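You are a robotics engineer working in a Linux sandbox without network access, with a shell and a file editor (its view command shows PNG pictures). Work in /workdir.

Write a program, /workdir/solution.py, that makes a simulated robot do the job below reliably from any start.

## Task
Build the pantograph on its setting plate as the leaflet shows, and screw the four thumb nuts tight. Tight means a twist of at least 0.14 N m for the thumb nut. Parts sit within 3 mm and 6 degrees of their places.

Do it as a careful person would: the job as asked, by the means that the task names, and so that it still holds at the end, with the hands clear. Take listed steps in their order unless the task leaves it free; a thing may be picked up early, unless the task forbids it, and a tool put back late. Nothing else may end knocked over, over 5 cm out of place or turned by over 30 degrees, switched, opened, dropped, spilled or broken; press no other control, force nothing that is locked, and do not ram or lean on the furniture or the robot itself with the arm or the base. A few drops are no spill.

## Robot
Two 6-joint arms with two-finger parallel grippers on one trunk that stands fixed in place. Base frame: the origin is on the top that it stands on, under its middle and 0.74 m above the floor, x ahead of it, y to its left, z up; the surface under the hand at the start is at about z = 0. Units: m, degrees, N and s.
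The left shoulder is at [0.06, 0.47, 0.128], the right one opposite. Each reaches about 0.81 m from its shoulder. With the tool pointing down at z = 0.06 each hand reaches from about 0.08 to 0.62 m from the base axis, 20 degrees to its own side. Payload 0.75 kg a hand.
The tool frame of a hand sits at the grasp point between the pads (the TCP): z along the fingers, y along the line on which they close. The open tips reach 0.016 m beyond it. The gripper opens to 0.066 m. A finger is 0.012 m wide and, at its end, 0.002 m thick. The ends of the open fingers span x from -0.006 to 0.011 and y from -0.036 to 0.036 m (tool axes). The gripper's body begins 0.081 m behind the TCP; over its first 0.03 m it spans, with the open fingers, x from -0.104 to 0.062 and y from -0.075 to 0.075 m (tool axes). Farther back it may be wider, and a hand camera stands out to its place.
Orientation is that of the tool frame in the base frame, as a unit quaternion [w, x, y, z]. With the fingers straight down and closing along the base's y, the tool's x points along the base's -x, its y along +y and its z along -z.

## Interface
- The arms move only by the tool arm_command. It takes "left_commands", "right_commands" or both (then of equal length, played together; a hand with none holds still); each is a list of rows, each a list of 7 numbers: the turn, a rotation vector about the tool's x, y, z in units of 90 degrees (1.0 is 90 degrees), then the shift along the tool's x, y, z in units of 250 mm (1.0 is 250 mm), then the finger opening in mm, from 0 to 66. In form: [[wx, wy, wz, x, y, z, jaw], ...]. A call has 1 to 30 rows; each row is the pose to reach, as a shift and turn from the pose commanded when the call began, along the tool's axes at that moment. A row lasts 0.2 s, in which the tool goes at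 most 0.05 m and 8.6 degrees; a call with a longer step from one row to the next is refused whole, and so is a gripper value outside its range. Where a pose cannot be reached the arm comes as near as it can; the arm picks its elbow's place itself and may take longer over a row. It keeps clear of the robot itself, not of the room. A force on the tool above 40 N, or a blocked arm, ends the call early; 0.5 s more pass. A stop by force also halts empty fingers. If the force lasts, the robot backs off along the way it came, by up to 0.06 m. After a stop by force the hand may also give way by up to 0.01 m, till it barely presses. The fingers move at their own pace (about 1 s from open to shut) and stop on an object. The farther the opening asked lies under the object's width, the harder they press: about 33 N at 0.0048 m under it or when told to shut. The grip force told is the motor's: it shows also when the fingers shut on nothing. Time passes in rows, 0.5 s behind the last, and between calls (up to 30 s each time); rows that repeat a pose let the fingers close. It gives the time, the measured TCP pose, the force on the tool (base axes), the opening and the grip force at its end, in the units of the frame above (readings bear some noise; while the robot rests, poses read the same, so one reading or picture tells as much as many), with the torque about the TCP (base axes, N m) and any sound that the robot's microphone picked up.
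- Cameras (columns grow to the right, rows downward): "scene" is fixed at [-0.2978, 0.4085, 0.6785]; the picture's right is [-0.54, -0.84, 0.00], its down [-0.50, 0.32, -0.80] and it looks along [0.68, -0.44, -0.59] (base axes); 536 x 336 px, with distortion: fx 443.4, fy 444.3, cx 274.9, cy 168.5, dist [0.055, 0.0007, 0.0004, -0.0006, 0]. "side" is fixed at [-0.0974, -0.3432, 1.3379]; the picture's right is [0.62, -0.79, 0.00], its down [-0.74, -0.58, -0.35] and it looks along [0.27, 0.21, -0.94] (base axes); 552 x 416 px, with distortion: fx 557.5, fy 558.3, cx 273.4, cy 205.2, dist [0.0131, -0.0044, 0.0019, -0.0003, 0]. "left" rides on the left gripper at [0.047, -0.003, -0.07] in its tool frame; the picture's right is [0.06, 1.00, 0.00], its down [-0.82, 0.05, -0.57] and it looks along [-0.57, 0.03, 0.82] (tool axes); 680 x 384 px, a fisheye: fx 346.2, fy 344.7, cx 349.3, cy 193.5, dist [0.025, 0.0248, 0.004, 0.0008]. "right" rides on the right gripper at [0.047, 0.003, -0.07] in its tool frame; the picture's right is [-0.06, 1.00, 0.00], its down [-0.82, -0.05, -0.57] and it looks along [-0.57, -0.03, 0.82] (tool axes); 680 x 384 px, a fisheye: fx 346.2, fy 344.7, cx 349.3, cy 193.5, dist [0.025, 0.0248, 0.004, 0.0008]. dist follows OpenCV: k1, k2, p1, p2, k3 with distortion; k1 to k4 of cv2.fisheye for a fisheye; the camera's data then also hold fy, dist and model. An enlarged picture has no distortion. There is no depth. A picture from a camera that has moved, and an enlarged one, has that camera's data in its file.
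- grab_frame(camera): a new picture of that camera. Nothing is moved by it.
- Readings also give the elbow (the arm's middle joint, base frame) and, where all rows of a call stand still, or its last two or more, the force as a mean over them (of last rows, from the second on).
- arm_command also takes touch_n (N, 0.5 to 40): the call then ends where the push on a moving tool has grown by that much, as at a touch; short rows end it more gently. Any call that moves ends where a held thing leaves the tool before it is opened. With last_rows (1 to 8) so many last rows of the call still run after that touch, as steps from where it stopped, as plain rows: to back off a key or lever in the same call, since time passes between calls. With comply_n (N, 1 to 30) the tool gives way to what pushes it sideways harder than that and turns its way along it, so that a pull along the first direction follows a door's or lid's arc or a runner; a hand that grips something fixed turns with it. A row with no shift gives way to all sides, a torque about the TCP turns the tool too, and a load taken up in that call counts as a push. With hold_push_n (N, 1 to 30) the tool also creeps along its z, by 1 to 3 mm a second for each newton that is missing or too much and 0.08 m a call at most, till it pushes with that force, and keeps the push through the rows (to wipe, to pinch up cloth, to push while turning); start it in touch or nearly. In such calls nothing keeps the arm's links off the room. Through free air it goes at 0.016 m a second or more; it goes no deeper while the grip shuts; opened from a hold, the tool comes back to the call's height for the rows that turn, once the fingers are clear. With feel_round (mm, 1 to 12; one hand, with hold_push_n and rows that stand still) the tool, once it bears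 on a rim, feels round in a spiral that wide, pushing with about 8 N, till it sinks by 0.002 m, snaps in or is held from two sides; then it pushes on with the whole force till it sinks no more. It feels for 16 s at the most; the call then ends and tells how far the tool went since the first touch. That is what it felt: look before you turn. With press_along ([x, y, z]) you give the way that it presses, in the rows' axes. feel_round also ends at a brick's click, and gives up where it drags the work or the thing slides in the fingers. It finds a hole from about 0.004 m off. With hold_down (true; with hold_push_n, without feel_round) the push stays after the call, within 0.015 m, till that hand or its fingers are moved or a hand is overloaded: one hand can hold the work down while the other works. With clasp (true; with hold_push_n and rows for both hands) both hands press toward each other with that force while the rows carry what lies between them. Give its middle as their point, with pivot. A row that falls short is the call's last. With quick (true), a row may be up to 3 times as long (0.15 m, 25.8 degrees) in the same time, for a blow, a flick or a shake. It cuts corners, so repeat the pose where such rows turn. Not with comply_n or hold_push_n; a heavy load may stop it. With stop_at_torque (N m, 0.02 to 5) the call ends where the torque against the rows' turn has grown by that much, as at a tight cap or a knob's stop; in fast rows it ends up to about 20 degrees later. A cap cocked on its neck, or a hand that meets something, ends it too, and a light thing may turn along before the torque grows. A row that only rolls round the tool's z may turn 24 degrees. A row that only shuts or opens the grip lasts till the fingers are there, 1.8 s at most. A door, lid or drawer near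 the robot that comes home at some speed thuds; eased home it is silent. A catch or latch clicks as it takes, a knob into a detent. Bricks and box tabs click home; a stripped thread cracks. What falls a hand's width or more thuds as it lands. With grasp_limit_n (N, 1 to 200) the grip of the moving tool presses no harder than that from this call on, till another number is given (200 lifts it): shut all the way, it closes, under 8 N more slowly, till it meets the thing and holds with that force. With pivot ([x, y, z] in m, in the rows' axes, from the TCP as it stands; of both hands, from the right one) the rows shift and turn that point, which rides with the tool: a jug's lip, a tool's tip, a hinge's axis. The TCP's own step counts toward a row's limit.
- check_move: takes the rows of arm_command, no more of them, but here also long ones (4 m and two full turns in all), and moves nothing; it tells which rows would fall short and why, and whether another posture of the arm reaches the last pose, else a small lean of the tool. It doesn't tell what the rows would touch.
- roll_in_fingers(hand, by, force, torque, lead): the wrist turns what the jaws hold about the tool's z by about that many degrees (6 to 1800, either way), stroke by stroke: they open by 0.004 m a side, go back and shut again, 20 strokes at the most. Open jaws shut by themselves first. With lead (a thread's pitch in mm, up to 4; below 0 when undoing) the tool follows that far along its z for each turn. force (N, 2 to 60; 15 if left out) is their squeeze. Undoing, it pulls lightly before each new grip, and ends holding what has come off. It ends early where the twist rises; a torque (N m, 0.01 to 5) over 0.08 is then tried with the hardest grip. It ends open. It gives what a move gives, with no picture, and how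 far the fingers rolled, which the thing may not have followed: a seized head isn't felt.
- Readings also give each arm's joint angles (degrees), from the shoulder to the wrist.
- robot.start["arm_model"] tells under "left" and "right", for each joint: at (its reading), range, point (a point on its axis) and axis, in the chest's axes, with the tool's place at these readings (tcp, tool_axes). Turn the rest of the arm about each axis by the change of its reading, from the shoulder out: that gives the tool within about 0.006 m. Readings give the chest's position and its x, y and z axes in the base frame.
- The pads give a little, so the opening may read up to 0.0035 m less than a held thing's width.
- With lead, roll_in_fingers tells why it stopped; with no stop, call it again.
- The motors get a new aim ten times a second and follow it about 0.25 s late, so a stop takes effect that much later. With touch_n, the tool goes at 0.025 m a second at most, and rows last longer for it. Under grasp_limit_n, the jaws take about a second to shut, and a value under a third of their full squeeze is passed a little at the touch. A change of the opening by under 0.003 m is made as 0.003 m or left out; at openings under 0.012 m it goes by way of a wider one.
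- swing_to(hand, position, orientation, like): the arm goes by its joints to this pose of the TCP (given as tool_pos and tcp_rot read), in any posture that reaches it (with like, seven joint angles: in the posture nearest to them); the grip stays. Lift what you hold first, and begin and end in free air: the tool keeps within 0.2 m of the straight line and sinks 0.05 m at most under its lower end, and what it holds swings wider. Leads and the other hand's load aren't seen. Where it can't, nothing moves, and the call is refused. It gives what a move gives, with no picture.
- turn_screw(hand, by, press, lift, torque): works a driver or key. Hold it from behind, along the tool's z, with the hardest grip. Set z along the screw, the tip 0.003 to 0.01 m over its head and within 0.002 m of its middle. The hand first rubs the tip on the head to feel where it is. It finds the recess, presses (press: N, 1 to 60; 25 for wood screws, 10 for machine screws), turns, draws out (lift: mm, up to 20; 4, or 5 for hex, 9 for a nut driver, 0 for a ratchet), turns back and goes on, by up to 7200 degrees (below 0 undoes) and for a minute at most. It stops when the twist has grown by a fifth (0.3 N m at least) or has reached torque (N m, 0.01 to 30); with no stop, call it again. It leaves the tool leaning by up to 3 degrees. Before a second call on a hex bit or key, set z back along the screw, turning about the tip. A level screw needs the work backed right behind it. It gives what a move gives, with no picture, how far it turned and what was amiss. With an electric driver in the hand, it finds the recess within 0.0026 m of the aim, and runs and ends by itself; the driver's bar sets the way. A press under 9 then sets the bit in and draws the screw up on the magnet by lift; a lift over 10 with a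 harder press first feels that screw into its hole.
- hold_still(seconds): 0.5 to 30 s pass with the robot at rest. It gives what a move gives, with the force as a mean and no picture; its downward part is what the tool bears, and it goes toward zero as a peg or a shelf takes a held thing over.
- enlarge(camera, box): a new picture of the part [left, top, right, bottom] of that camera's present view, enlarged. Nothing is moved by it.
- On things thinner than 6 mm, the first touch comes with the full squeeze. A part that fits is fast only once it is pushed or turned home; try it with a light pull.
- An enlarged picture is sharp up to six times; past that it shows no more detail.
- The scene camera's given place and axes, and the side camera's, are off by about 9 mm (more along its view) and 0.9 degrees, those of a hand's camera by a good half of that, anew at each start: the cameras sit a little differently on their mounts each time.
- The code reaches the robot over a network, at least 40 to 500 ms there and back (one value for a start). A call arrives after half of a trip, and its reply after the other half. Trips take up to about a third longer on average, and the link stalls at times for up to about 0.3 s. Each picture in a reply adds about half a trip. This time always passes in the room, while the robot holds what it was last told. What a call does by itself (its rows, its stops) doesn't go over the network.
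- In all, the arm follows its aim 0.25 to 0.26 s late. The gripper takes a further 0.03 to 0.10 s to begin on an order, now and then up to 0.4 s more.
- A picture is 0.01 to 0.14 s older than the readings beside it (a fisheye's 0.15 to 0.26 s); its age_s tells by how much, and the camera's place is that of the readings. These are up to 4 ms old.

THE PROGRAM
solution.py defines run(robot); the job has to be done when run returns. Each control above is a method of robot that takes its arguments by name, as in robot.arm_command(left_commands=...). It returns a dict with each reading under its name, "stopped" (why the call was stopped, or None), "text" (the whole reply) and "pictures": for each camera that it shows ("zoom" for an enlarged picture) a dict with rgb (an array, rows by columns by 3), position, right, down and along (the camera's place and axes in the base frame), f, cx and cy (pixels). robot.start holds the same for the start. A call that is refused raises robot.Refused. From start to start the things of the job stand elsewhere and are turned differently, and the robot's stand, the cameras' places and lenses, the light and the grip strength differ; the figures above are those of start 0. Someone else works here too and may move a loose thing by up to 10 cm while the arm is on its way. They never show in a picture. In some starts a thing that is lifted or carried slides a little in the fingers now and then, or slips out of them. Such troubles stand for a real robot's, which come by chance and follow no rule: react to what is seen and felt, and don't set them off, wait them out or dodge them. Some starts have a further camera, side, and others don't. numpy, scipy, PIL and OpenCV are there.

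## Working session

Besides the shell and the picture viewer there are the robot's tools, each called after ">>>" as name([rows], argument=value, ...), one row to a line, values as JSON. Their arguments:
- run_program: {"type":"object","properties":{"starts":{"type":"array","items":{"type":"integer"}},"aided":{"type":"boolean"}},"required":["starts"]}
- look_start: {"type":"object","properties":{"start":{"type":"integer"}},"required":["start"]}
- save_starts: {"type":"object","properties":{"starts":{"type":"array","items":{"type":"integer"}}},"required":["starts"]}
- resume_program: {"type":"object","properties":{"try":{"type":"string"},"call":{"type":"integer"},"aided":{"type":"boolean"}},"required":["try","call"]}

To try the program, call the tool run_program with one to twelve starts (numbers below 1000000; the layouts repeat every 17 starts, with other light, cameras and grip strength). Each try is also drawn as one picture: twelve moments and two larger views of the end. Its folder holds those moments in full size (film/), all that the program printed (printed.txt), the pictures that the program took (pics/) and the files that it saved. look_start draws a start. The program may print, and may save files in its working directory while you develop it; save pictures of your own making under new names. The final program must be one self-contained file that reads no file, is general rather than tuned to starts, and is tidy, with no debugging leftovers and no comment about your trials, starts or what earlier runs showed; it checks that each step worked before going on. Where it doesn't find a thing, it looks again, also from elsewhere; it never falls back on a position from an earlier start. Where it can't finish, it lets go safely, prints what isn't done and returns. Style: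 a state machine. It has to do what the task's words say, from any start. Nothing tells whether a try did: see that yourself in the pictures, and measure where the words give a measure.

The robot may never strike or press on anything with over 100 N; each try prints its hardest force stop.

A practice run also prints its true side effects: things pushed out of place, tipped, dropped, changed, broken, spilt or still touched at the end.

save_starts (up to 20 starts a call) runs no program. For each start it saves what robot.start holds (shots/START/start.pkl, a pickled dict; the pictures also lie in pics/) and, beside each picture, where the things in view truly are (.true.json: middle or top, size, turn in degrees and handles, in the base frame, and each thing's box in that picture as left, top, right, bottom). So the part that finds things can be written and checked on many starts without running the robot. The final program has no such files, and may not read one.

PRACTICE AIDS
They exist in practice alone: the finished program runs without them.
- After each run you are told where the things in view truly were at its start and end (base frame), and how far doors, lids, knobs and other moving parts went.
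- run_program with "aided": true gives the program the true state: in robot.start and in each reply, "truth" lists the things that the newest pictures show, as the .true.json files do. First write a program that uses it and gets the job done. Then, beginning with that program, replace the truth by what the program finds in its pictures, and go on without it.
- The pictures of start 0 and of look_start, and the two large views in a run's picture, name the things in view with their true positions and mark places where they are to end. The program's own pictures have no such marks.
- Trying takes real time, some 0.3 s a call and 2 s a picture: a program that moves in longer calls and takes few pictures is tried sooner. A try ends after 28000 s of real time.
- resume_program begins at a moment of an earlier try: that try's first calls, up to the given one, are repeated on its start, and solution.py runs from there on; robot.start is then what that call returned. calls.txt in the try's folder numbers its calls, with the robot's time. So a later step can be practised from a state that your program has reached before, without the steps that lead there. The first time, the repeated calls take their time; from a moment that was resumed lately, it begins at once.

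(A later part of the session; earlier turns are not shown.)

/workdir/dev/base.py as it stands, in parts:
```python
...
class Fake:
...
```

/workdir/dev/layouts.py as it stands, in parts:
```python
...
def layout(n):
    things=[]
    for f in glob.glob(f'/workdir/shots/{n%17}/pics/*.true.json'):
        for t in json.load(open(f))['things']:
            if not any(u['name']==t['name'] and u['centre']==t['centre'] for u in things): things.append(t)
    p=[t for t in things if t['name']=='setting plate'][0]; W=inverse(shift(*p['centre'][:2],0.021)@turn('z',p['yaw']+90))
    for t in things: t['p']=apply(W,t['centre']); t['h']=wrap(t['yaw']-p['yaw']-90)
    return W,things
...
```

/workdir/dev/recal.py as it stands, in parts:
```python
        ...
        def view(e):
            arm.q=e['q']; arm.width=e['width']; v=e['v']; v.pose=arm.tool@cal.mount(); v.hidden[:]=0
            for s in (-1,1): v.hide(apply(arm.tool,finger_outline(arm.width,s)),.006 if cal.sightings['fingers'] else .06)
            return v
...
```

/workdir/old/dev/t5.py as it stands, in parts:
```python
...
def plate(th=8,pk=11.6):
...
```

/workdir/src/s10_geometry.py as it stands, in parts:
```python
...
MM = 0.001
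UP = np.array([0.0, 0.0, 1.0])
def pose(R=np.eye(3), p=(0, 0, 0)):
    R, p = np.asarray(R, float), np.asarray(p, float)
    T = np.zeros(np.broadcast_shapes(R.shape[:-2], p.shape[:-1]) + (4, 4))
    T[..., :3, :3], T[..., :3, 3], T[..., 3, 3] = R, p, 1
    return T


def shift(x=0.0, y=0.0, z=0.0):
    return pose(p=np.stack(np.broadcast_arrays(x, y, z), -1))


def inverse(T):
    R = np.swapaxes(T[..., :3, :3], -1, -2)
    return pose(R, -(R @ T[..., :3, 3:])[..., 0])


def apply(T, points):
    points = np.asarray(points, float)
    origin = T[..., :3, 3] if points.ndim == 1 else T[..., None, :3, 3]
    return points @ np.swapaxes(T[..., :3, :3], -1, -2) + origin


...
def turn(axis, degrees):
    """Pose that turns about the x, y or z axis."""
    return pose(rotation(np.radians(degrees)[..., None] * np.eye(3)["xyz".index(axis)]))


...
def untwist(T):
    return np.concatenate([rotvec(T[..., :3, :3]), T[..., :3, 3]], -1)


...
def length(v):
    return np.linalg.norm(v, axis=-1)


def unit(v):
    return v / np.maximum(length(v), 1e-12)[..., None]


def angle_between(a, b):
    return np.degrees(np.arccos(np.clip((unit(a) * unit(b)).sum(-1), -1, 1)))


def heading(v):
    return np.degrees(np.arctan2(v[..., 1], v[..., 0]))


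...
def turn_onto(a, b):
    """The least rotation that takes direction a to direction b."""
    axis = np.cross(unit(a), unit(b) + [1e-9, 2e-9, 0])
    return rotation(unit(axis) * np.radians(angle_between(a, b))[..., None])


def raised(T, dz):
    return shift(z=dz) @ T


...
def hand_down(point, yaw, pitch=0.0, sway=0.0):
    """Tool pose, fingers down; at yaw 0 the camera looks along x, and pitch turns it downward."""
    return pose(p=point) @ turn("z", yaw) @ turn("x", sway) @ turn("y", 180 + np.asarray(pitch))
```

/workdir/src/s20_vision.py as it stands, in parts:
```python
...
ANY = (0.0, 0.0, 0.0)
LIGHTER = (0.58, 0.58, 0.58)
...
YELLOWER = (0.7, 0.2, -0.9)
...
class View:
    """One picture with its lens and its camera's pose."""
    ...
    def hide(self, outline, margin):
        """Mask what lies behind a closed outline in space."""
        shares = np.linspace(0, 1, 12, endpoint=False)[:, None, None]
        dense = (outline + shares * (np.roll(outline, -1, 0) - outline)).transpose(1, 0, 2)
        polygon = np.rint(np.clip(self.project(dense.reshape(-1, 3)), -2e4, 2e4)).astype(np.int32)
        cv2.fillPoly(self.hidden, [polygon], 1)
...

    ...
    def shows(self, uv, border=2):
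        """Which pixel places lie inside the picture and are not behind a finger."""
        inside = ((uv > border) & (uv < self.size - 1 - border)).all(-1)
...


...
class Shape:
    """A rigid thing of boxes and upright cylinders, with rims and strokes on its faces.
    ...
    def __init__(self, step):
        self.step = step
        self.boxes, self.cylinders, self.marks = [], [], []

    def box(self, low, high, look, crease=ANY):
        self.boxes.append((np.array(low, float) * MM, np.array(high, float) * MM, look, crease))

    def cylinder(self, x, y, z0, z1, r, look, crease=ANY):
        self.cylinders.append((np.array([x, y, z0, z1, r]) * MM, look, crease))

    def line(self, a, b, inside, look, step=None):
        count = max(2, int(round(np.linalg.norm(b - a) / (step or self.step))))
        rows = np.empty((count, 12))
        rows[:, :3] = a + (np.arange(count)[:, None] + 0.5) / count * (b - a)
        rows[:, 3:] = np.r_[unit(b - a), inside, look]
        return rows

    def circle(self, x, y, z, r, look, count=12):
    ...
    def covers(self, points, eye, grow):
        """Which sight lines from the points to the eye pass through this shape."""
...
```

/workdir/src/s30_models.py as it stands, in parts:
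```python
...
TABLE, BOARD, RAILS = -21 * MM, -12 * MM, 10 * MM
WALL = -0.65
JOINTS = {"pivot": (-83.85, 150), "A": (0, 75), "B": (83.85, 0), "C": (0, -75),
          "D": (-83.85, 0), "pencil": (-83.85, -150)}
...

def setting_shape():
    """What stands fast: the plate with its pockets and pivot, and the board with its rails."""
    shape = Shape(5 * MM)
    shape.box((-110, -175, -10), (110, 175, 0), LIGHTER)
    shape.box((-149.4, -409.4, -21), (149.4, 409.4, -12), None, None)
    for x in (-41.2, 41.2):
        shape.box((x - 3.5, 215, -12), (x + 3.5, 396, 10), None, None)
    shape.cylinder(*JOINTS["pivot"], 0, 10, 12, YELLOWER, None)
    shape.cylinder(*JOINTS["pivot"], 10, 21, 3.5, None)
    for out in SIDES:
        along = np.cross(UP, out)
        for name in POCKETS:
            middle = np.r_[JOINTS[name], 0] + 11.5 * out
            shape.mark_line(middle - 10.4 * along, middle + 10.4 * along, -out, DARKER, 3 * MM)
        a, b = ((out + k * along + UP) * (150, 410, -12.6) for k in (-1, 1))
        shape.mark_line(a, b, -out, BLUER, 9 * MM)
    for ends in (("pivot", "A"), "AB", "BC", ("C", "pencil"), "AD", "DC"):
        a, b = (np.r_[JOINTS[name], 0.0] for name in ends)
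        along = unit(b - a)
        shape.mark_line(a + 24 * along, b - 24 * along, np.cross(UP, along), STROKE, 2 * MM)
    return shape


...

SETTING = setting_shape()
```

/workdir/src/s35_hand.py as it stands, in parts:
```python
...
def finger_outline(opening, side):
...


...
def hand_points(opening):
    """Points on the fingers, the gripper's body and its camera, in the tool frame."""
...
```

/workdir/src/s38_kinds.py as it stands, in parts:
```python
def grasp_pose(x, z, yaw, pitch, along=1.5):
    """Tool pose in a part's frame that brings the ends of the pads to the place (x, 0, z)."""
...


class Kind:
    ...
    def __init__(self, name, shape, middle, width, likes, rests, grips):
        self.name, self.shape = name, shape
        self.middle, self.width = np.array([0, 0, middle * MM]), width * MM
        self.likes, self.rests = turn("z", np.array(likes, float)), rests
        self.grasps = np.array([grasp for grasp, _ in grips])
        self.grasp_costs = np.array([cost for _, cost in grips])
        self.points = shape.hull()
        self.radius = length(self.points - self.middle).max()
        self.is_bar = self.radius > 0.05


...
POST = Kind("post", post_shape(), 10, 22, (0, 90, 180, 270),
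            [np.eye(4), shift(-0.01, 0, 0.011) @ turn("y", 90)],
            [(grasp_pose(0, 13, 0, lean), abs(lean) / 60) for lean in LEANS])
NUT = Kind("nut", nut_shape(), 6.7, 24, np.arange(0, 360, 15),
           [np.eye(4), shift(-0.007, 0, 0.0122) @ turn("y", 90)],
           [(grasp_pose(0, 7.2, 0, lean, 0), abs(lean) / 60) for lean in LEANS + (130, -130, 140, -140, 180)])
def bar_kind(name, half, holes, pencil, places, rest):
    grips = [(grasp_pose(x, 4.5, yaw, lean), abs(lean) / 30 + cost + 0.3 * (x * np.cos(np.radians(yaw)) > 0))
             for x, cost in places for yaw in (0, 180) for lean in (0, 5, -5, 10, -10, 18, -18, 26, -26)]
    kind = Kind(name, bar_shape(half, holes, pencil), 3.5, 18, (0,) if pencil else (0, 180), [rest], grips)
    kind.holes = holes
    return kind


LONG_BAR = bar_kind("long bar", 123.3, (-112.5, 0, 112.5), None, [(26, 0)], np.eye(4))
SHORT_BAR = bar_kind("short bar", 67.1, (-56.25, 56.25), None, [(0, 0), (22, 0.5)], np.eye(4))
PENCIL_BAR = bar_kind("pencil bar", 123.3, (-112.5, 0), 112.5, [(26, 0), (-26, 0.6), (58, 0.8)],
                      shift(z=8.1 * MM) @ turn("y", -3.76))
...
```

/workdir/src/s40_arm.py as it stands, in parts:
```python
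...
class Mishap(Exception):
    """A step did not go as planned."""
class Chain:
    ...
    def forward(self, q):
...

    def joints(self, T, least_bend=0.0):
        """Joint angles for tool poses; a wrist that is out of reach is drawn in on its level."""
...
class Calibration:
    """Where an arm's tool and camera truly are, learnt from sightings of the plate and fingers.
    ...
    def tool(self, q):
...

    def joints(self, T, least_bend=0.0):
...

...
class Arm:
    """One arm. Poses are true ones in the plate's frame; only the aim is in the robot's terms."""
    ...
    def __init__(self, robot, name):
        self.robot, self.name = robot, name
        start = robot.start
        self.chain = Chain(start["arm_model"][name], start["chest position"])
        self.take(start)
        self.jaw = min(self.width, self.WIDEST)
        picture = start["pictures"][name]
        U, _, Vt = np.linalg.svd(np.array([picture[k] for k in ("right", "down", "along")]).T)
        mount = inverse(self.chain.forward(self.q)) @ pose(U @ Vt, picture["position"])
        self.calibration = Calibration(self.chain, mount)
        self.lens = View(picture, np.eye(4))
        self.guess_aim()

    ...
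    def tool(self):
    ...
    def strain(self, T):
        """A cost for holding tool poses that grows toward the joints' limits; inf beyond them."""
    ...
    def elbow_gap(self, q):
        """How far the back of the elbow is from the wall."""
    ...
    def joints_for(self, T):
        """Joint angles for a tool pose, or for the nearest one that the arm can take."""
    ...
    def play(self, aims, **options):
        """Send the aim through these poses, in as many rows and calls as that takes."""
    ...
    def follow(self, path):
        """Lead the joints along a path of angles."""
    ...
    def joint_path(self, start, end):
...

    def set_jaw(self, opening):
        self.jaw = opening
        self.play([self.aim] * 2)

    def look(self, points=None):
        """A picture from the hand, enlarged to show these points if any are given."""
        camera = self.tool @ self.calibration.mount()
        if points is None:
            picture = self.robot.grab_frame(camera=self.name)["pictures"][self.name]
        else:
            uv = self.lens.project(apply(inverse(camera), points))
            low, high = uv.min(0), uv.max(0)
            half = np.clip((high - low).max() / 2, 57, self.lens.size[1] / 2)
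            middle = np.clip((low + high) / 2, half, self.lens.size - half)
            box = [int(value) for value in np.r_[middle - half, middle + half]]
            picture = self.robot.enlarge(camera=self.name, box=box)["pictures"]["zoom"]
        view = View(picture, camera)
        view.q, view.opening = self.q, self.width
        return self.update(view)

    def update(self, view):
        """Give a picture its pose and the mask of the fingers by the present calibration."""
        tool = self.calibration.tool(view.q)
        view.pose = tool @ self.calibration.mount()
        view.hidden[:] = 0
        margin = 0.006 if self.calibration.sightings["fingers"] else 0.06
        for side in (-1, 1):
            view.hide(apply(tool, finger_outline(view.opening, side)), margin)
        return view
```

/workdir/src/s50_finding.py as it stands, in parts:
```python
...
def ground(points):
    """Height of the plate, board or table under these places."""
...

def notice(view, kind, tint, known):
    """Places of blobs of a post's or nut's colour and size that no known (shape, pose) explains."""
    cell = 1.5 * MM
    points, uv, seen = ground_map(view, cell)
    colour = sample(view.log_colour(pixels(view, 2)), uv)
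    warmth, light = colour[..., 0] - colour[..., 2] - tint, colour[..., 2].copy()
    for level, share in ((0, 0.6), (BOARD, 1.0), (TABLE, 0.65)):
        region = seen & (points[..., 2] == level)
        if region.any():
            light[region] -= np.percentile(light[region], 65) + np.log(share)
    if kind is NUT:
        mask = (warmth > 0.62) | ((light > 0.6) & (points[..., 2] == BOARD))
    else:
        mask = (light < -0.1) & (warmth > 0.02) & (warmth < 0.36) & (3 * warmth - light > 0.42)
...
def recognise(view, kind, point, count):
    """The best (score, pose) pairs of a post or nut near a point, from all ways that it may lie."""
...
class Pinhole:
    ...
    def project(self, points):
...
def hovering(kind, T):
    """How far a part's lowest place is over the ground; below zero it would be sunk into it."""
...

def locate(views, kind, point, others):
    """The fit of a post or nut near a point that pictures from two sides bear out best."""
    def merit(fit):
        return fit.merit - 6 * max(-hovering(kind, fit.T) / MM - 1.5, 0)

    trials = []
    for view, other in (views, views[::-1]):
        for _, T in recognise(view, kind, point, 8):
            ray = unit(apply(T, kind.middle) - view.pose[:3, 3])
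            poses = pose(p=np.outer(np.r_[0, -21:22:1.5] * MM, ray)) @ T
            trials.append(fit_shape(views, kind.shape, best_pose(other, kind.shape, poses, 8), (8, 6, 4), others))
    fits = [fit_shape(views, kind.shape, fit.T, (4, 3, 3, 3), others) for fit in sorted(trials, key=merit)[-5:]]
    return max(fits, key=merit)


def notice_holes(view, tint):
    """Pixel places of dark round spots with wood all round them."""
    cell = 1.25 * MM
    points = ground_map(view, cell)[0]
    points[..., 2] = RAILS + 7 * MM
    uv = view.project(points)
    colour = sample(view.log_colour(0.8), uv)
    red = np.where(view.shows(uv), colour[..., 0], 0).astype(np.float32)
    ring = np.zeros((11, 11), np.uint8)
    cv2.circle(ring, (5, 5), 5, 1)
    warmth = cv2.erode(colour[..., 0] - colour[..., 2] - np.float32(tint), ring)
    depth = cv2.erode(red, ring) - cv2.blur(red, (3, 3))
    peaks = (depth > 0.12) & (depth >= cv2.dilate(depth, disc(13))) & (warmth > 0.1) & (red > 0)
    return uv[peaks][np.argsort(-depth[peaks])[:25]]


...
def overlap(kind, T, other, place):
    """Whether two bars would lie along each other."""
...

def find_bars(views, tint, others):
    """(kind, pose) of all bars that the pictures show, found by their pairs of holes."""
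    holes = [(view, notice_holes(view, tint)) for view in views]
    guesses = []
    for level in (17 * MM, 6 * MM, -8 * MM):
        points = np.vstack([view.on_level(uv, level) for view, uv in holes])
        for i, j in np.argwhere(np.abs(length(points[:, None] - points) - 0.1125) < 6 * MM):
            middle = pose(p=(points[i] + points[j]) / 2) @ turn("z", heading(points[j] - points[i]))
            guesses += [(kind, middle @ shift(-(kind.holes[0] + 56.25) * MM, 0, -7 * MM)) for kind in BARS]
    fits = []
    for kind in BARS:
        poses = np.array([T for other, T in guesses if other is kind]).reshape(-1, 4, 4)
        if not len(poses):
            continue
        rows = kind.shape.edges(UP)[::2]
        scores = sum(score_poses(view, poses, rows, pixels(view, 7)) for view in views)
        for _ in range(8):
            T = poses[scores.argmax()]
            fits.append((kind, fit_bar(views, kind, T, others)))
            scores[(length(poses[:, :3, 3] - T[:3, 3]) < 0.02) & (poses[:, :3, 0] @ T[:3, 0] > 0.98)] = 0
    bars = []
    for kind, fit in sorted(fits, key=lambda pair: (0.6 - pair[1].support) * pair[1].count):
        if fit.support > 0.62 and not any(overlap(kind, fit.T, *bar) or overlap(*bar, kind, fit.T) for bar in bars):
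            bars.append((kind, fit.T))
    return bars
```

View /workdir/start0/pics/000_scene.png

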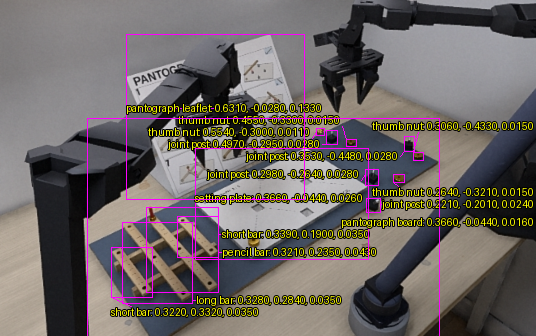

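```bash
cd /workdir; python3 - <<'EOF'
import re
def sub(f,a,b,n=1):
    s=open(f).read(); assert a in s,(f,a); open(f,'w').write(s.replace(a,b,n))
# --- models: split the fittings off
sub('src/s30_models.py','''def setting_shape():
    """What stands fast: the plate with its pockets and pivot, and the board with its rails."""
    shape = Shape(5 * MM)
    shape.box((-110, -175, -10), (110, 175, 0), LIGHTER)
    shape.box((-149.4, -409.4, -21), (149.4, 409.4, -12), None, None)
    for x in (-41.2, 41.2):
        shape.box((x - 3.5, 215, -12), (x + 3.5, 396, 10), None, None)
    shape.cylinder(*JOINTS["pivot"], 0, 10, 12, YELLOWER, None)
    shape.cylinder(*JOINTS["pivot"], 10, 21, 3.5, None)
''','''def fittings_shape():
    """The pivot and the rails that carry the bars."""
    shape = Shape(5 * MM)
    for x in (-41.2, 41.2):
        shape.box((x - 3.5, 215, -12), (x + 3.5, 396, 10), None, None)
    shape.cylinder(*JOINTS["pivot"], 0, 10, 12, YELLOWER, None)
    shape.cylinder(*JOINTS["pivot"], 10, 21, 3.5, None)
    return shape


def setting_shape():
    """What stands fast: the fittings, the plate with its pockets and drawing, and the board."""
    shape = fittings_shape()
    shape.box((-110, -175, -10), (110, 175, 0), LIGHTER)
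    shape.box((-149.4, -409.4, -21), (149.4, 409.4, -12), None, None)
''')
sub('src/s30_models.py','SETTING = setting_shape()','FITTINGS, SETTING = fittings_shape(), setting_shape()')
sub('src/s20_vision.py','''        self.boxes, self.cylinders, self.marks = [], [], []

    def box(self, low, high, look, crease=ANY):
        self.boxes.append((np.array(low, float) * MM, np.array(high, float) * MM, look, crease))

    def cylinder(self, x, y, z0, z1, r, look, crease=ANY):
        self.cylinders.append((np.array([x, y, z0, z1, r]) * MM, look, crease))
''','''        self.boxes, self.cylinders, self.marks = [], [], []
        self.low, self.high = np.full(3, np.inf), np.full(3, -np.inf)

    def enclose(self, low, high):
        self.low = np.minimum(self.low, np.array(low) * MM)
        self.high = np.maximum(self.high, np.array(high) * MM)

    def box(self, low, high, look, crease=ANY):
        self.boxes.append((np.array(low, float) * MM, np.array(high, float) * MM, look, crease))
        self.enclose(low, high)

    def cylinder(self, x, y, z0, z1, r, look, crease=ANY):
        self.cylinders.append((np.array([x, y, z0, z1, r]) * MM, look, crease))
        self.enclose((x - r, y - r, z0), (x + r, y + r, z1))
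''')
sub('src/s38_kinds.py','grasp_pose(x, 4.5, yaw, lean)','grasp_pose(x, 6, yaw, lean)')
sub('src/s38_kinds.py','self.likes, self.rests = turn("z", np.array(likes, float)), rests','self.likes, self.rests = turn("z", np.array(likes, float)), np.array(rests)\n        self.opening = self.width + 12 * MM')
sub('src/s40_arm.py','''    def set_jaw(self, opening):''','''    def nudge(self, T):
        """Move the aim on by as much as the joints lack of a nearby pose."""
        self.play([self.chain.forward(self.chain.joints(self.aim) + self.joints_for(T) - self.q)])

    def set_jaw(self, opening):''')
sub('src/s40_arm.py','''    def update(self, view):''','''    def sees(self, tools, points):
        """Which points the camera would show past the open fingers from these tool poses."""
        lens = View(self.picture, self.calibration.mount())
        for side in (-1, 1):
            lens.hide(finger_outline(self.WIDEST, side), 0.04)
        return lens.shows(lens.project(apply(inverse(tools), points)), 15)

    def update(self, view):''')
sub('src/s40_arm.py','''        picture = start["pictures"][name]
''','''        self.picture = picture = start["pictures"][name]
''')
sub('src/s40_arm.py','''        self.lens = View(picture, np.eye(4))
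''','''        self.tint = 0.0
''')
sub('src/s40_arm.py','''            uv = self.lens.project(apply(inverse(camera), points))
            low, high = uv.min(0), uv.max(0)
            half = np.clip((high - low).max() / 2, 57, self.lens.size[1] / 2)
            middle = np.clip((low + high) / 2, half, self.lens.size - half)
''','''            lens = View(self.picture, camera)
            uv = lens.project(points)
            low, high = uv.min(0), uv.max(0)
            half = np.clip((high - low).max() / 2, 57, lens.size[1] / 2)
            middle = np.clip((low + high) / 2, half, lens.size - half)
''')
sub('src/s40_arm.py','view.q, view.opening = self.q, self.width','view.q, view.opening, view.tint = self.q, self.width, self.tint')
sub('src/s50_finding.py','def notice(view, kind, tint, known):','def notice(view, kind, known):')
sub('src/s50_finding.py','colour[..., 2] - tint, colour','colour[..., 2] - view.tint, colour')
sub('src/s50_finding.py','def notice_holes(view, tint):','def notice_holes(view):')
sub('src/s50_finding.py','np.float32(tint)','np.float32(view.tint)')
sub('src/s50_finding.py','def find_bars(views, tint, others):','def find_bars(views, others):')
sub('src/s50_finding.py','notice_holes(view, tint)) for','notice_holes(view)) for')
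sub('src/s50_finding.py','''def locate(''','''def at_rest(kind, T):
    """T laid flat on the ground, if it nearly lies so."""
    floors = (T @ kind.likes[:, None] @ inverse(kind.rests)).reshape(-1, 4, 4)
    floor, middle = floors[floors[:, 2, 2].argmax()], apply(T, kind.middle)
    level = pose(turn_onto(floor[:3, 2], UP), middle) @ pose(p=-middle)
    foot = (level @ floor)[:3, 3]
    flat = raised(level @ T, ground(foot) - foot[2])
    alike = angle_between(floor[:3, 2], UP) < 6 and abs(ground(foot) - foot[2]) < 2.5 * MM
    return flat if alike and hovering(kind, flat) > -0.5 * MM else T


def locate(''')
EOF
cat > src/s60_space.py <<'EOF'
# ---------------------------------------------------------------- free space

def robot_shape():
    """The robot's pole and the feet of its arms, in the base frame."""
    shape = Shape(1.0)
    shape.cylinder(0, 0, 0, 800, 60, None)
    for y in (-470, 470):
        shape.cylinder(60, y, 0, 25, 112, None)
        shape.cylinder(60, y, 0, 170, 65, None)
    return shape


def leaflet_slab():
    """The leaning leaflet with its foot, in a frame that leans with it."""
    shape = Shape(1.0)
    shape.box((-12, -220, -30), (80, 220, 300), None)
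    return shape


def gaps(points, obstacles, enough=0.06):
    """How far each point is from the table, the wall and the (shape, pose) obstacles."""
    flat = points.reshape(-1, 3)
    gap = np.minimum((flat[:, 1:] - [WALL, TABLE]).min(-1), enough)
    for shape, T in obstacles:
        local = apply(inverse(T), flat)
        near = ((local > shape.low - enough) & (local < shape.high + enough)).all(-1)
        if near.any():
            gap[near] = np.minimum(gap[near], shape.gap(local[near]))
    return gap.reshape(points.shape[:-1])


def travel(arm, T, obstacles, load=np.zeros((0, 3))):
    """Take the tool up, across by its joints and down to T, on a low way that clears everything."""
    hand = hand_points(max(arm.width, arm.jaw))
    points = np.vstack([hand, load])
    margin = np.r_[np.clip(0.02 - 0.15 * hand[:, 2], 0.018, 0.03), np.full(len(load), 0.016)]
    end = arm.joints_for(T)
    ends = np.array([arm.tool, arm.calibration.tool(end)])
    spare = (gaps(apply(ends, points), obstacles) - margin).min(-1)
    ways = [[end]]
    for level in (0.075, 0.105, 0.15):
        up, over = (arm.joints_for(raised(P, max(level - P[2, 3], 0))) for P in (arm.tool, T))
        ways += [[up, end], [over, end], [up, over, end]]
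        ways += [[up, (up + over) / 2 + draw * np.array([0, -1, 1.2, 0, -0.2, 0]), over, end]
                 for draw in (4, 10, 22)]
    for way in ways:
        path = np.vstack([np.vstack([arm.joint_path(a, b), b]) for a, b in zip([arm.q, *way], way)])[:-1]
        tools = arm.calibration.tool(path)
        away = length(tools[:, None, :3, 3] - ends[:, :3, 3])
        needed = np.minimum((spare + 0.3 * away).min(-1) - 0.006, 0)
        clear = (gaps(apply(tools, points), obstacles) - margin).min(-1) > needed
        if clear.all() and arm.elbow_gap(path[1:]).min(initial=1) > 0.006:
            return arm.follow(path)
    raise Mishap(f"no free way for the {arm.name} arm")


def viewpoints(arm, points, far, obstacles):
    """Tool poses from which the hand camera sees points ahead of the fingers, with their costs."""
    yaw, pitch = (a.ravel() for a in np.meshgrid(np.arange(-180, 180, 20), (-30, -15, 0, 15, 30)))
    T = hand_down(np.zeros(3), yaw, pitch)
    mount = arm.calibration.mount()
    T[:, :3, 3] = points.mean(0) - apply(T, mount[:3, 3] + far * np.array([-0.29, 0, 0.957]))
    cost = arm.strain(T) + (pitch / 40) ** 2 + length(arm.calibration.joints(T) - arm.q) / 200
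    free = np.isfinite(cost) & (gaps(apply(T, hand_points(arm.WIDEST)), obstacles).min(-1) > 0.02)
    T, cost = T[free], cost[free]
    seen = arm.sees(T, points)
    for shape, place in obstacles[1:]:
        back = inverse(place)
        for row, eye in zip(seen, apply(back @ T, mount[:3, 3])):
            row &= ~shape.covers(apply(back, points), eye, 0)
    return T, cost + 4 * (1 - seen.mean(-1))
EOF
cat > src/s65_scene.py <<'EOF'
# ---------------------------------------------------------------- what lies where

class Part:
    """A part at its last known pose; job names its place once it sits there."""

    def __init__(self, kind, T):
        self.kind, self.T, self.job = kind, T, None

    @property
    def middle(self):
        return apply(self.T, self.kind.middle)

    @property
    def points(self):
        return apply(self.T, self.kind.points)


class Scene:
    """All that the pictures have shown so far."""

    def __init__(self):
        self.fixtures = [(SETTING, np.eye(4))]
        self.parts, self.phantoms = [], []

    def loose(self, kind):
        return [part for part in self.parts if part.kind is kind and not part.job]

    def obstacles(self, but=None):
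        return self.fixtures + [(part.kind.shape, part.T) for part in self.parts if part is not but]

    def occluders(self, but=None):
        """(shape, pose, margin) of what may hide some edges of a part."""
        near = [part for part in self.parts if part is not but
                and (not but or length(part.middle - but.middle) < 0.07 + part.kind.radius + but.kind.radius)]
        return [(SETTING, np.eye(4), -0.5 * MM)] + [(part.kind.shape, part.T, 0.3 * MM) for part in near]

    def in_view(self, view, points):
        """Which points a picture shows from well above, with nothing known before them."""
        eye = view.pose[:3, 3]
        seen = view.shows(view.project(points), 15) & (angle_between(eye - points, UP) < 46)
        for shape, T in self.fixtures[1:]:
            seen &= ~shape.covers(apply(inverse(T), points), apply(inverse(T), eye), 0)
        return seen

    def take_in(self, view):
        """Add the posts and nuts that a wide picture shows, and forget those that are gone."""
        known = [(FITTINGS, np.eye(4))] + self.fixtures[1:]
        known += [(part.kind.shape, part.T) for part in self.parts if part.job or part.kind.is_bar]
        for kind in (POST, NUT):
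            places = notice(view, kind, known)
            for part in self.loose(kind):
                if (not lies_near(part.middle, places, 0.014) and self.in_view(view, part.points).all()
                        and recognise(view, kind, part.middle, 1)[0][0] < LIKENESS):
                    self.parts.remove(part)
            for place in places:
                if lies_near(place, [part.middle for part in self.loose(kind)] + self.phantoms, 0.014):
                    continue
                score, T = recognise(view, kind, place, 1)[0]
                found = Part(kind, T)
                taken = [part.middle for part in self.parts if not part.kind.is_bar]
                if score > LIKENESS and not lies_near(found.middle, taken, 0.014):
                    self.parts.append(found)

    def take_in_bars(self, views):
        """Add the loose bars that wide pictures show, in place of those known there before."""
        seated = [part for part in self.parts if part.job and part.kind.is_bar]
        for kind, T in find_bars(views, [(part.kind.shape, part.T, 0.3 * MM) for part in seated]):
            same = [part for part in self.parts if part.kind.is_bar and overlap(kind, T, part.kind, part.T)]
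            if not any(part.job for part in same):
                self.parts = [part for part in self.parts if part not in same] + [Part(kind, T)]


LIKENESS = 2.5


def lies_near(point, places, reach):
    return any(length((place - point)[:2]) < reach for place in places)
EOF
cat > src/s70_plan.py <<'EOF'
# ---------------------------------------------------------------- planning

class Job:
    """A part's place in the pantograph; depth is how far above it the part is still free."""

    def __init__(self, name, kind, joints, z, depth):
        self.name, self.kind, self.depth = name, kind, depth * MM
        ends = np.array([JOINTS[joint] for joint in joints]) * MM
        self.seat = shift(*ends.mean(0), z * MM) @ turn("z", heading(ends[-1] - ends[0]))
        self.part, self.tries = None, 0


def leaflet_jobs():
    """The steps of the leaflet in their order."""
    return ([Job(f"post {name}", POST, name, -6, 6) for name in "BACD"]
            + [Job("long bar", LONG_BAR, ("pivot", "B"), 10, 22.5),
               Job("short bar D-C", SHORT_BAR, "DC", 10, 22.5),
               Job("short bar A-D", SHORT_BAR, "AD", 17, 15.5),
               Job("pencil bar", PENCIL_BAR, ("B", "pencil"), 17, 15.5)]
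            + [Job(f"nut {name}", NUT, name, 24, 8.5) for name in "CBDA"])


class Leg:
    """One carry: by which arm, with the tool where on the part, and to what pose of the part."""

    def __init__(self, arm, like, grasp, goal, final):
        self.arm, self.like, self.grasp, self.goal, self.final = arm, like, grasp, goal, final


def hold_cost(arm, tools, opening, obstacles):
    """What it costs an arm to stand at tool poses with its fingers round a part; inf if it can't."""
    cost = np.full(tools.shape[:-2], np.inf)
    able = (tools[..., 2, 2] < -0.55) & (np.abs(tools[..., 2, 1]) < 0.6)
    cost[able] = (arm.strain(tools[able]) + (tools[able][:, 2, 1] / 0.4) ** 2
                  + 0.3 * np.minimum(arm.strain(raised(tools[able], 0.04)), 3))
    able = np.isfinite(cost)
    hand = hand_points(opening)
    back = 0.016 - hand[:, 2]
    spare = gaps(apply(tools[able], hand), obstacles, 0.03) - np.minimum(0.1 * back, 0.012)
    tight = np.clip(1 - spare[:, back > 0].min(-1) / (6 * MM), 0, 1)
    cost[able] += np.where(spare.min(-1) > 0.3 * MM, 3 * tight ** 2, np.inf)
    return cost


def grasp_costs(arms, kind, T, obstacles):
    """Costs of holding a part at poses T, by [..., like, arm, grasp]."""
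    tools = (T[..., None, :, :] @ kind.likes)[..., None, :, :] @ kind.grasps
    return np.stack([hold_cost(arm, tools, kind.opening, obstacles) + kind.grasp_costs for arm in arms], -2)


def seat_costs(arms, job, obstacles):
    costs = grasp_costs(arms, job.kind, job.seat, obstacles)
    if job.kind is NUT:
        lean = angle_between(NUT.grasps[:, :3, 2], -UP)
        costs += np.where(lean < 11, lean / 4, np.inf)
    return costs


def resting_places(kind, obstacles):
    """Poses in which a part could be set down on level, free ground, each with a cost."""
    x, y = (a.ravel() for a in np.meshgrid(np.arange(-0.25, 0.1, 0.02), np.arange(-0.36, 0.37, 0.02)))
    spots = np.stack([x, y, ground(np.stack([x, y], -1))], -1)
    poses, costs = [], []
    for index, rest in enumerate(kind.rests[:1 if kind is POST else None]):
        sector = 360 if index else 360 / len(kind.likes)
        for yaw in np.arange(0, sector, 15 if kind.is_bar else 30):
            T = pose(p=spots) @ turn("z", yaw) @ rest
            points = apply(T, kind.points)
            rim = points + 6 * MM * unit((points - apply(T, kind.middle)[:, None]) * [1, 1, 0])
            on_plate = (spots[:, 2] == 0) & (kind is not POST)
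            level = (ground(rim) == spots[:, None, 2]).all(-1) & ~on_plate
            T, points = T[level], points[level]
            room = gaps(raised_points(points, 0.06), [], 0.04).min(-1)
            room = np.minimum(room, gaps(points + 0.0 * UP, [], 0.04).max(-1))
            poses.append(T)
    return poses
EOF
```

```text
(no output)
```

```bash
cd /workdir; python3 - <<'EOF'
s=open('src/s70_plan.py').read()
s=s[:s.index('def grasp_costs')]
s+='''def grasp_costs(arms, kind, T, obstacles, likes):
    """Costs of holding a part at T, by [like, arm, grasp]."""
    tools = (T @ likes)[:, None] @ kind.grasps
    return np.stack([hold_cost(arm, tools, kind.opening, obstacles) + kind.grasp_costs for arm in arms], 1)


def seat_costs(arms, job, obstacles):
    """Costs of holding a part in its place; a nut has to be held straight, to be turned."""
    costs = grasp_costs(arms, job.kind, job.seat, obstacles, job.kind.likes)
    if job.kind is NUT:
        lean = angle_between(NUT.grasps[:, :3, 2], -UP)
        costs += np.where(lean < 11, lean / 4, np.inf)
    return costs


def resting_places(kind, obstacles):
    """Poses in which a part can be set down on level, free ground beside the plate."""
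    x, y = (a.ravel() for a in np.meshgrid(np.arange(-0.27, 0.1, 0.02), np.arange(-0.4, 0.41, 0.02)))
    spots = np.stack([x, y, ground(np.stack([x, y], -1))], -1)
    spots = spots[spots[:, 2] < 0]
    spots = spots[np.argsort(length(spots - (-0.18, 0, TABLE)))]
    things = [(FITTINGS, np.eye(4))] + obstacles[1:]
    places = []
    for index, rest in enumerate(kind.rests[:1 if kind is POST else None]):
        for yaw in np.arange(0, 360 if index else 360 / len(kind.likes), 15 if kind.is_bar else 30):
            T = pose(p=spots) @ turn("z", yaw) @ rest
            points = apply(T, kind.points)
            rim = points[:, :, None] + (15 if index else 6) * MM * SIDES
            free = (ground(rim) == spots[:, None, None, 2]).all((1, 2))
            free &= gaps(points, things, 0.04, floor=-1).min(-1) > 0.035
            for _ in range(4 if kind.is_bar else 12):
                if free.any():
                    places.append(T[free.argmax()])
                    free &= length(spots - spots[free.argmax()]) > 0.065
    return places


def plan(arms, part, job, obstacles):
    """The first leg of the cheapest way for a part to its place, with new grips on the way."""
    kind, regrip = part.kind, 3.0
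    first = grasp_costs(arms, kind, part.T, obstacles, kind.likes)
    goals, costs = [job.seat], [seat_costs(arms, job, obstacles).min(0)]
    if (first.min(0) + costs[0]).min() > regrip + 1:
        places = resting_places(kind, obstacles)
        goals += places
        costs += [grasp_costs(arms, kind, T, obstacles, kind.likes[::len(kind.likes) // 8 or 1]).min(0)
                  for T in places]
    costs = np.array(costs)
    legs = (costs[:, None] + costs).min((-1, -2)) + regrip
    to_go = np.r_[0, np.full(len(goals) - 1, np.inf)]
    for _ in range(3):
        to_go = np.minimum(to_go, (legs + to_go).min(-1))
    total = first.min(0) + costs + to_go[:, None, None]
    if not np.isfinite(total.min()):
        raise Mishap(f"no way to take the {kind.name} to its place")
    goal, arm, grasp = np.unravel_index(total.argmin(), total.shape)
    return Leg(arms[arm], kind.likes[first[:, arm, grasp].argmin()], kind.grasps[grasp], goals[goal], goal == 0)
'''
open('src/s70_plan.py','w').write(s)
s=open('src/s60_space.py').read()
s=s.replace('def gaps(points, obstacles, enough=0.06):','def gaps(points, obstacles, enough=0.06, floor=TABLE):').replace('[WALL, TABLE]','[WALL, floor]')
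open('src/s60_space.py','w').write(s)
EOF
cat > dev/p1.py <<'EOF'
from base import *
from layouts import layout
def true_pose(t):
    kind=POST if 'post' in t['name'] else NUT
    return kind
for n in map(int,sys.argv[1:]):
    W,th=layout(n); arms=[Arm(Fake(0),a) for a in ('left','right')]
    for a in arms: a.calibration.x[12:]=untwist(W@inverse(Calibration.USUAL_BASE))
    sc=Scene(); lf=[t for t in th if 'leaf' in t['name']][0]['p']
    sc.fixtures+=[(robot_shape(),W),(leaflet_slab(),shift(lf[0]-.08,lf[1],TABLE)@turn('y',27))]
    for t in th:
        if 'post' in t['name'] or 'nut' in t['name']:
            k=POST if 'post' in t['name'] else NUT
            T=pose(p=t['p'])@turn('z',t['h'])@turn('y',t['tilt'])@shift(z=-(.01925 if k is POST else .0056))
            T=raised(T,-hovering(k,T)); p=Part(k,T); p.tilt=t['tilt']; sc.parts.append(p)
    for k,x,y in ((SHORT_BAR,0,.235),(PENCIL_BAR,-.012,.282),(LONG_BAR,0,.33),(SHORT_BAR,0,.378)): p=Part(k,shift(x,y,RAILS)@turn('z',180)); p.tilt=0; sc.parts.append(p)
    print('layout',n,W[:3,3]*1e3)
    for job in leaflet_jobs():
        p=max(sc.loose(job.kind),key=lambda p:p.tilt); out=f'  {job.name:14s} tilt {p.tilt:3d}'; t0=time.time()
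        for i in range(5):
            try: leg=plan(arms,p,job,sc.obstacles(p))
            except Mishap as e: out+=' FAIL'; break
            tool=p.T@leg.like@leg.grasp
            out+=f" | {leg.arm.name[0]} lean {angle_between(tool[:3,2],-UP):.0f}->"
            tools=leg.goal@job.kind.likes@leg.grasp; c=hold_cost(leg.arm,tools,job.kind.opening,sc.obstacles(p)); tool=tools[c.argmin()]
            out+=f"{angle_between(tool[:3,2],-UP):.0f} c{c.min():.1f}"
            p.T=leg.goal
            if leg.final: break
            out+=f" at {p.T[0,3]*1e3:.0f},{p.T[1,3]*1e3:.0f} t{angle_between(p.T[:3,2],UP):.0f}"
        p.T=job.seat; p.job=job.name; print(out,'%.1fs'%(time.time()-t0))
EOF
cd dev; python3 p1.py 0 3 13
```

```text
layout 0 [-357.91   88.28  -21.  ]
  post B         tilt  31 | r lean 21->10 c0.1 0.0s
  post A         tilt   0 | r lean 5->5 c0.0 0.0s
  post C         tilt   0 | r lean 0->0 c0.0 0.0s
  post D         tilt   0 | r lean 0->0 c0.0 0.0s
  long bar       tilt   0 | l lean 0->0 c0.0 0.0s
  short bar D-C  tilt   0 | l lean 18->18 c0.0 0.0s
  short bar A-D  tilt   0 | l lean 0->0 c0.0 0.0s
  pencil bar     tilt   0 | l lean 0->4 c0.0 at -210,0 t4 | r lean 4->0 c0.0 2.2s
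  nut C          tilt  52 | r lean 12->40 c0.1 at -130,-180 t0 | r lean 0->0 c0.0 1.4s
  nut B          tilt   0 | r lean 0->0 c1.4 0.1s
  nut D          tilt   0 | r lean 0->0 c0.0 0.1s
  nut A          tilt   0 | r lean 0->0 c1.2 0.1s
layout 3 [-336.86   30.67  -21.  ]
  post B         tilt   0 | r lean 5->5 c0.0 0.0s
  post A         tilt   0 | l lean 0->0 c0.0 0.0s
  post C         tilt   0 | r lean 0->0 c0.0 0.0s
  post D         tilt   0 | r lean 0->0 c0.0 0.0s
  long bar       tilt   0 | l lean 0->0 c0.0 0.0s
  short bar D-C  tilt   0 | l lean 0->0 c0.1 0.0s
  short bar A-D  tilt   0 | l lean 0->0 c0.0 0.0s
  pencil bar     tilt   0 | l lean 5->9 c0.0 at -210,-80 t4 | r lean 4->0 c0.0 2.2s
  nut C          tilt 180 FAIL 1.4s
  nut B          tilt  24 | r lean 19->5 c0.0 0.1s
  nut D          tilt   0 | r lean 0->0 c0.0 0.1s
  nut A          tilt   0 | r lean 5->5 c1.0 0.1s
layout 13 [-348.78    5.75  -21.  ]
  post B         tilt  90 | r lean 50->40 c0.0 at -270,-260 t0 | r lean 0->0 c0.1 0.6s
  post A         tilt  28 | r lean 18->10 c0.0 0.0s
  post C         tilt   0 | r lean 0->0 c0.0 0.0s
  post D         tilt   0 | r lean 0->0 c0.0 0.0s
  long bar       tilt   0 | l lean 0->0 c0.0 0.0s
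  short bar D-C  tilt   0 | l lean 5->5 c0.0 0.0s
  short bar A-D  tilt   0 | l lean 0->0 c0.1 0.0s
  pencil bar     tilt   0 | l lean 0->4 c0.6 at -210,-80 t4 | r lean 4->0 c0.0 2.9s
  nut C          tilt  90 | r lean 33->30 c0.0 at -123,-200 t90 | r lean 50->40 c0.1 at -130,-180 t0 | r lean 0->0 c0.0 3.1s
  nut B          tilt   0 | r lean 0->0 c0.9 0.1s
  nut D          tilt   0 | r lean 0->0 c0.0 0.1s
  nut A          tilt   0 | r lean 5->5 c1.0 0.1s
```

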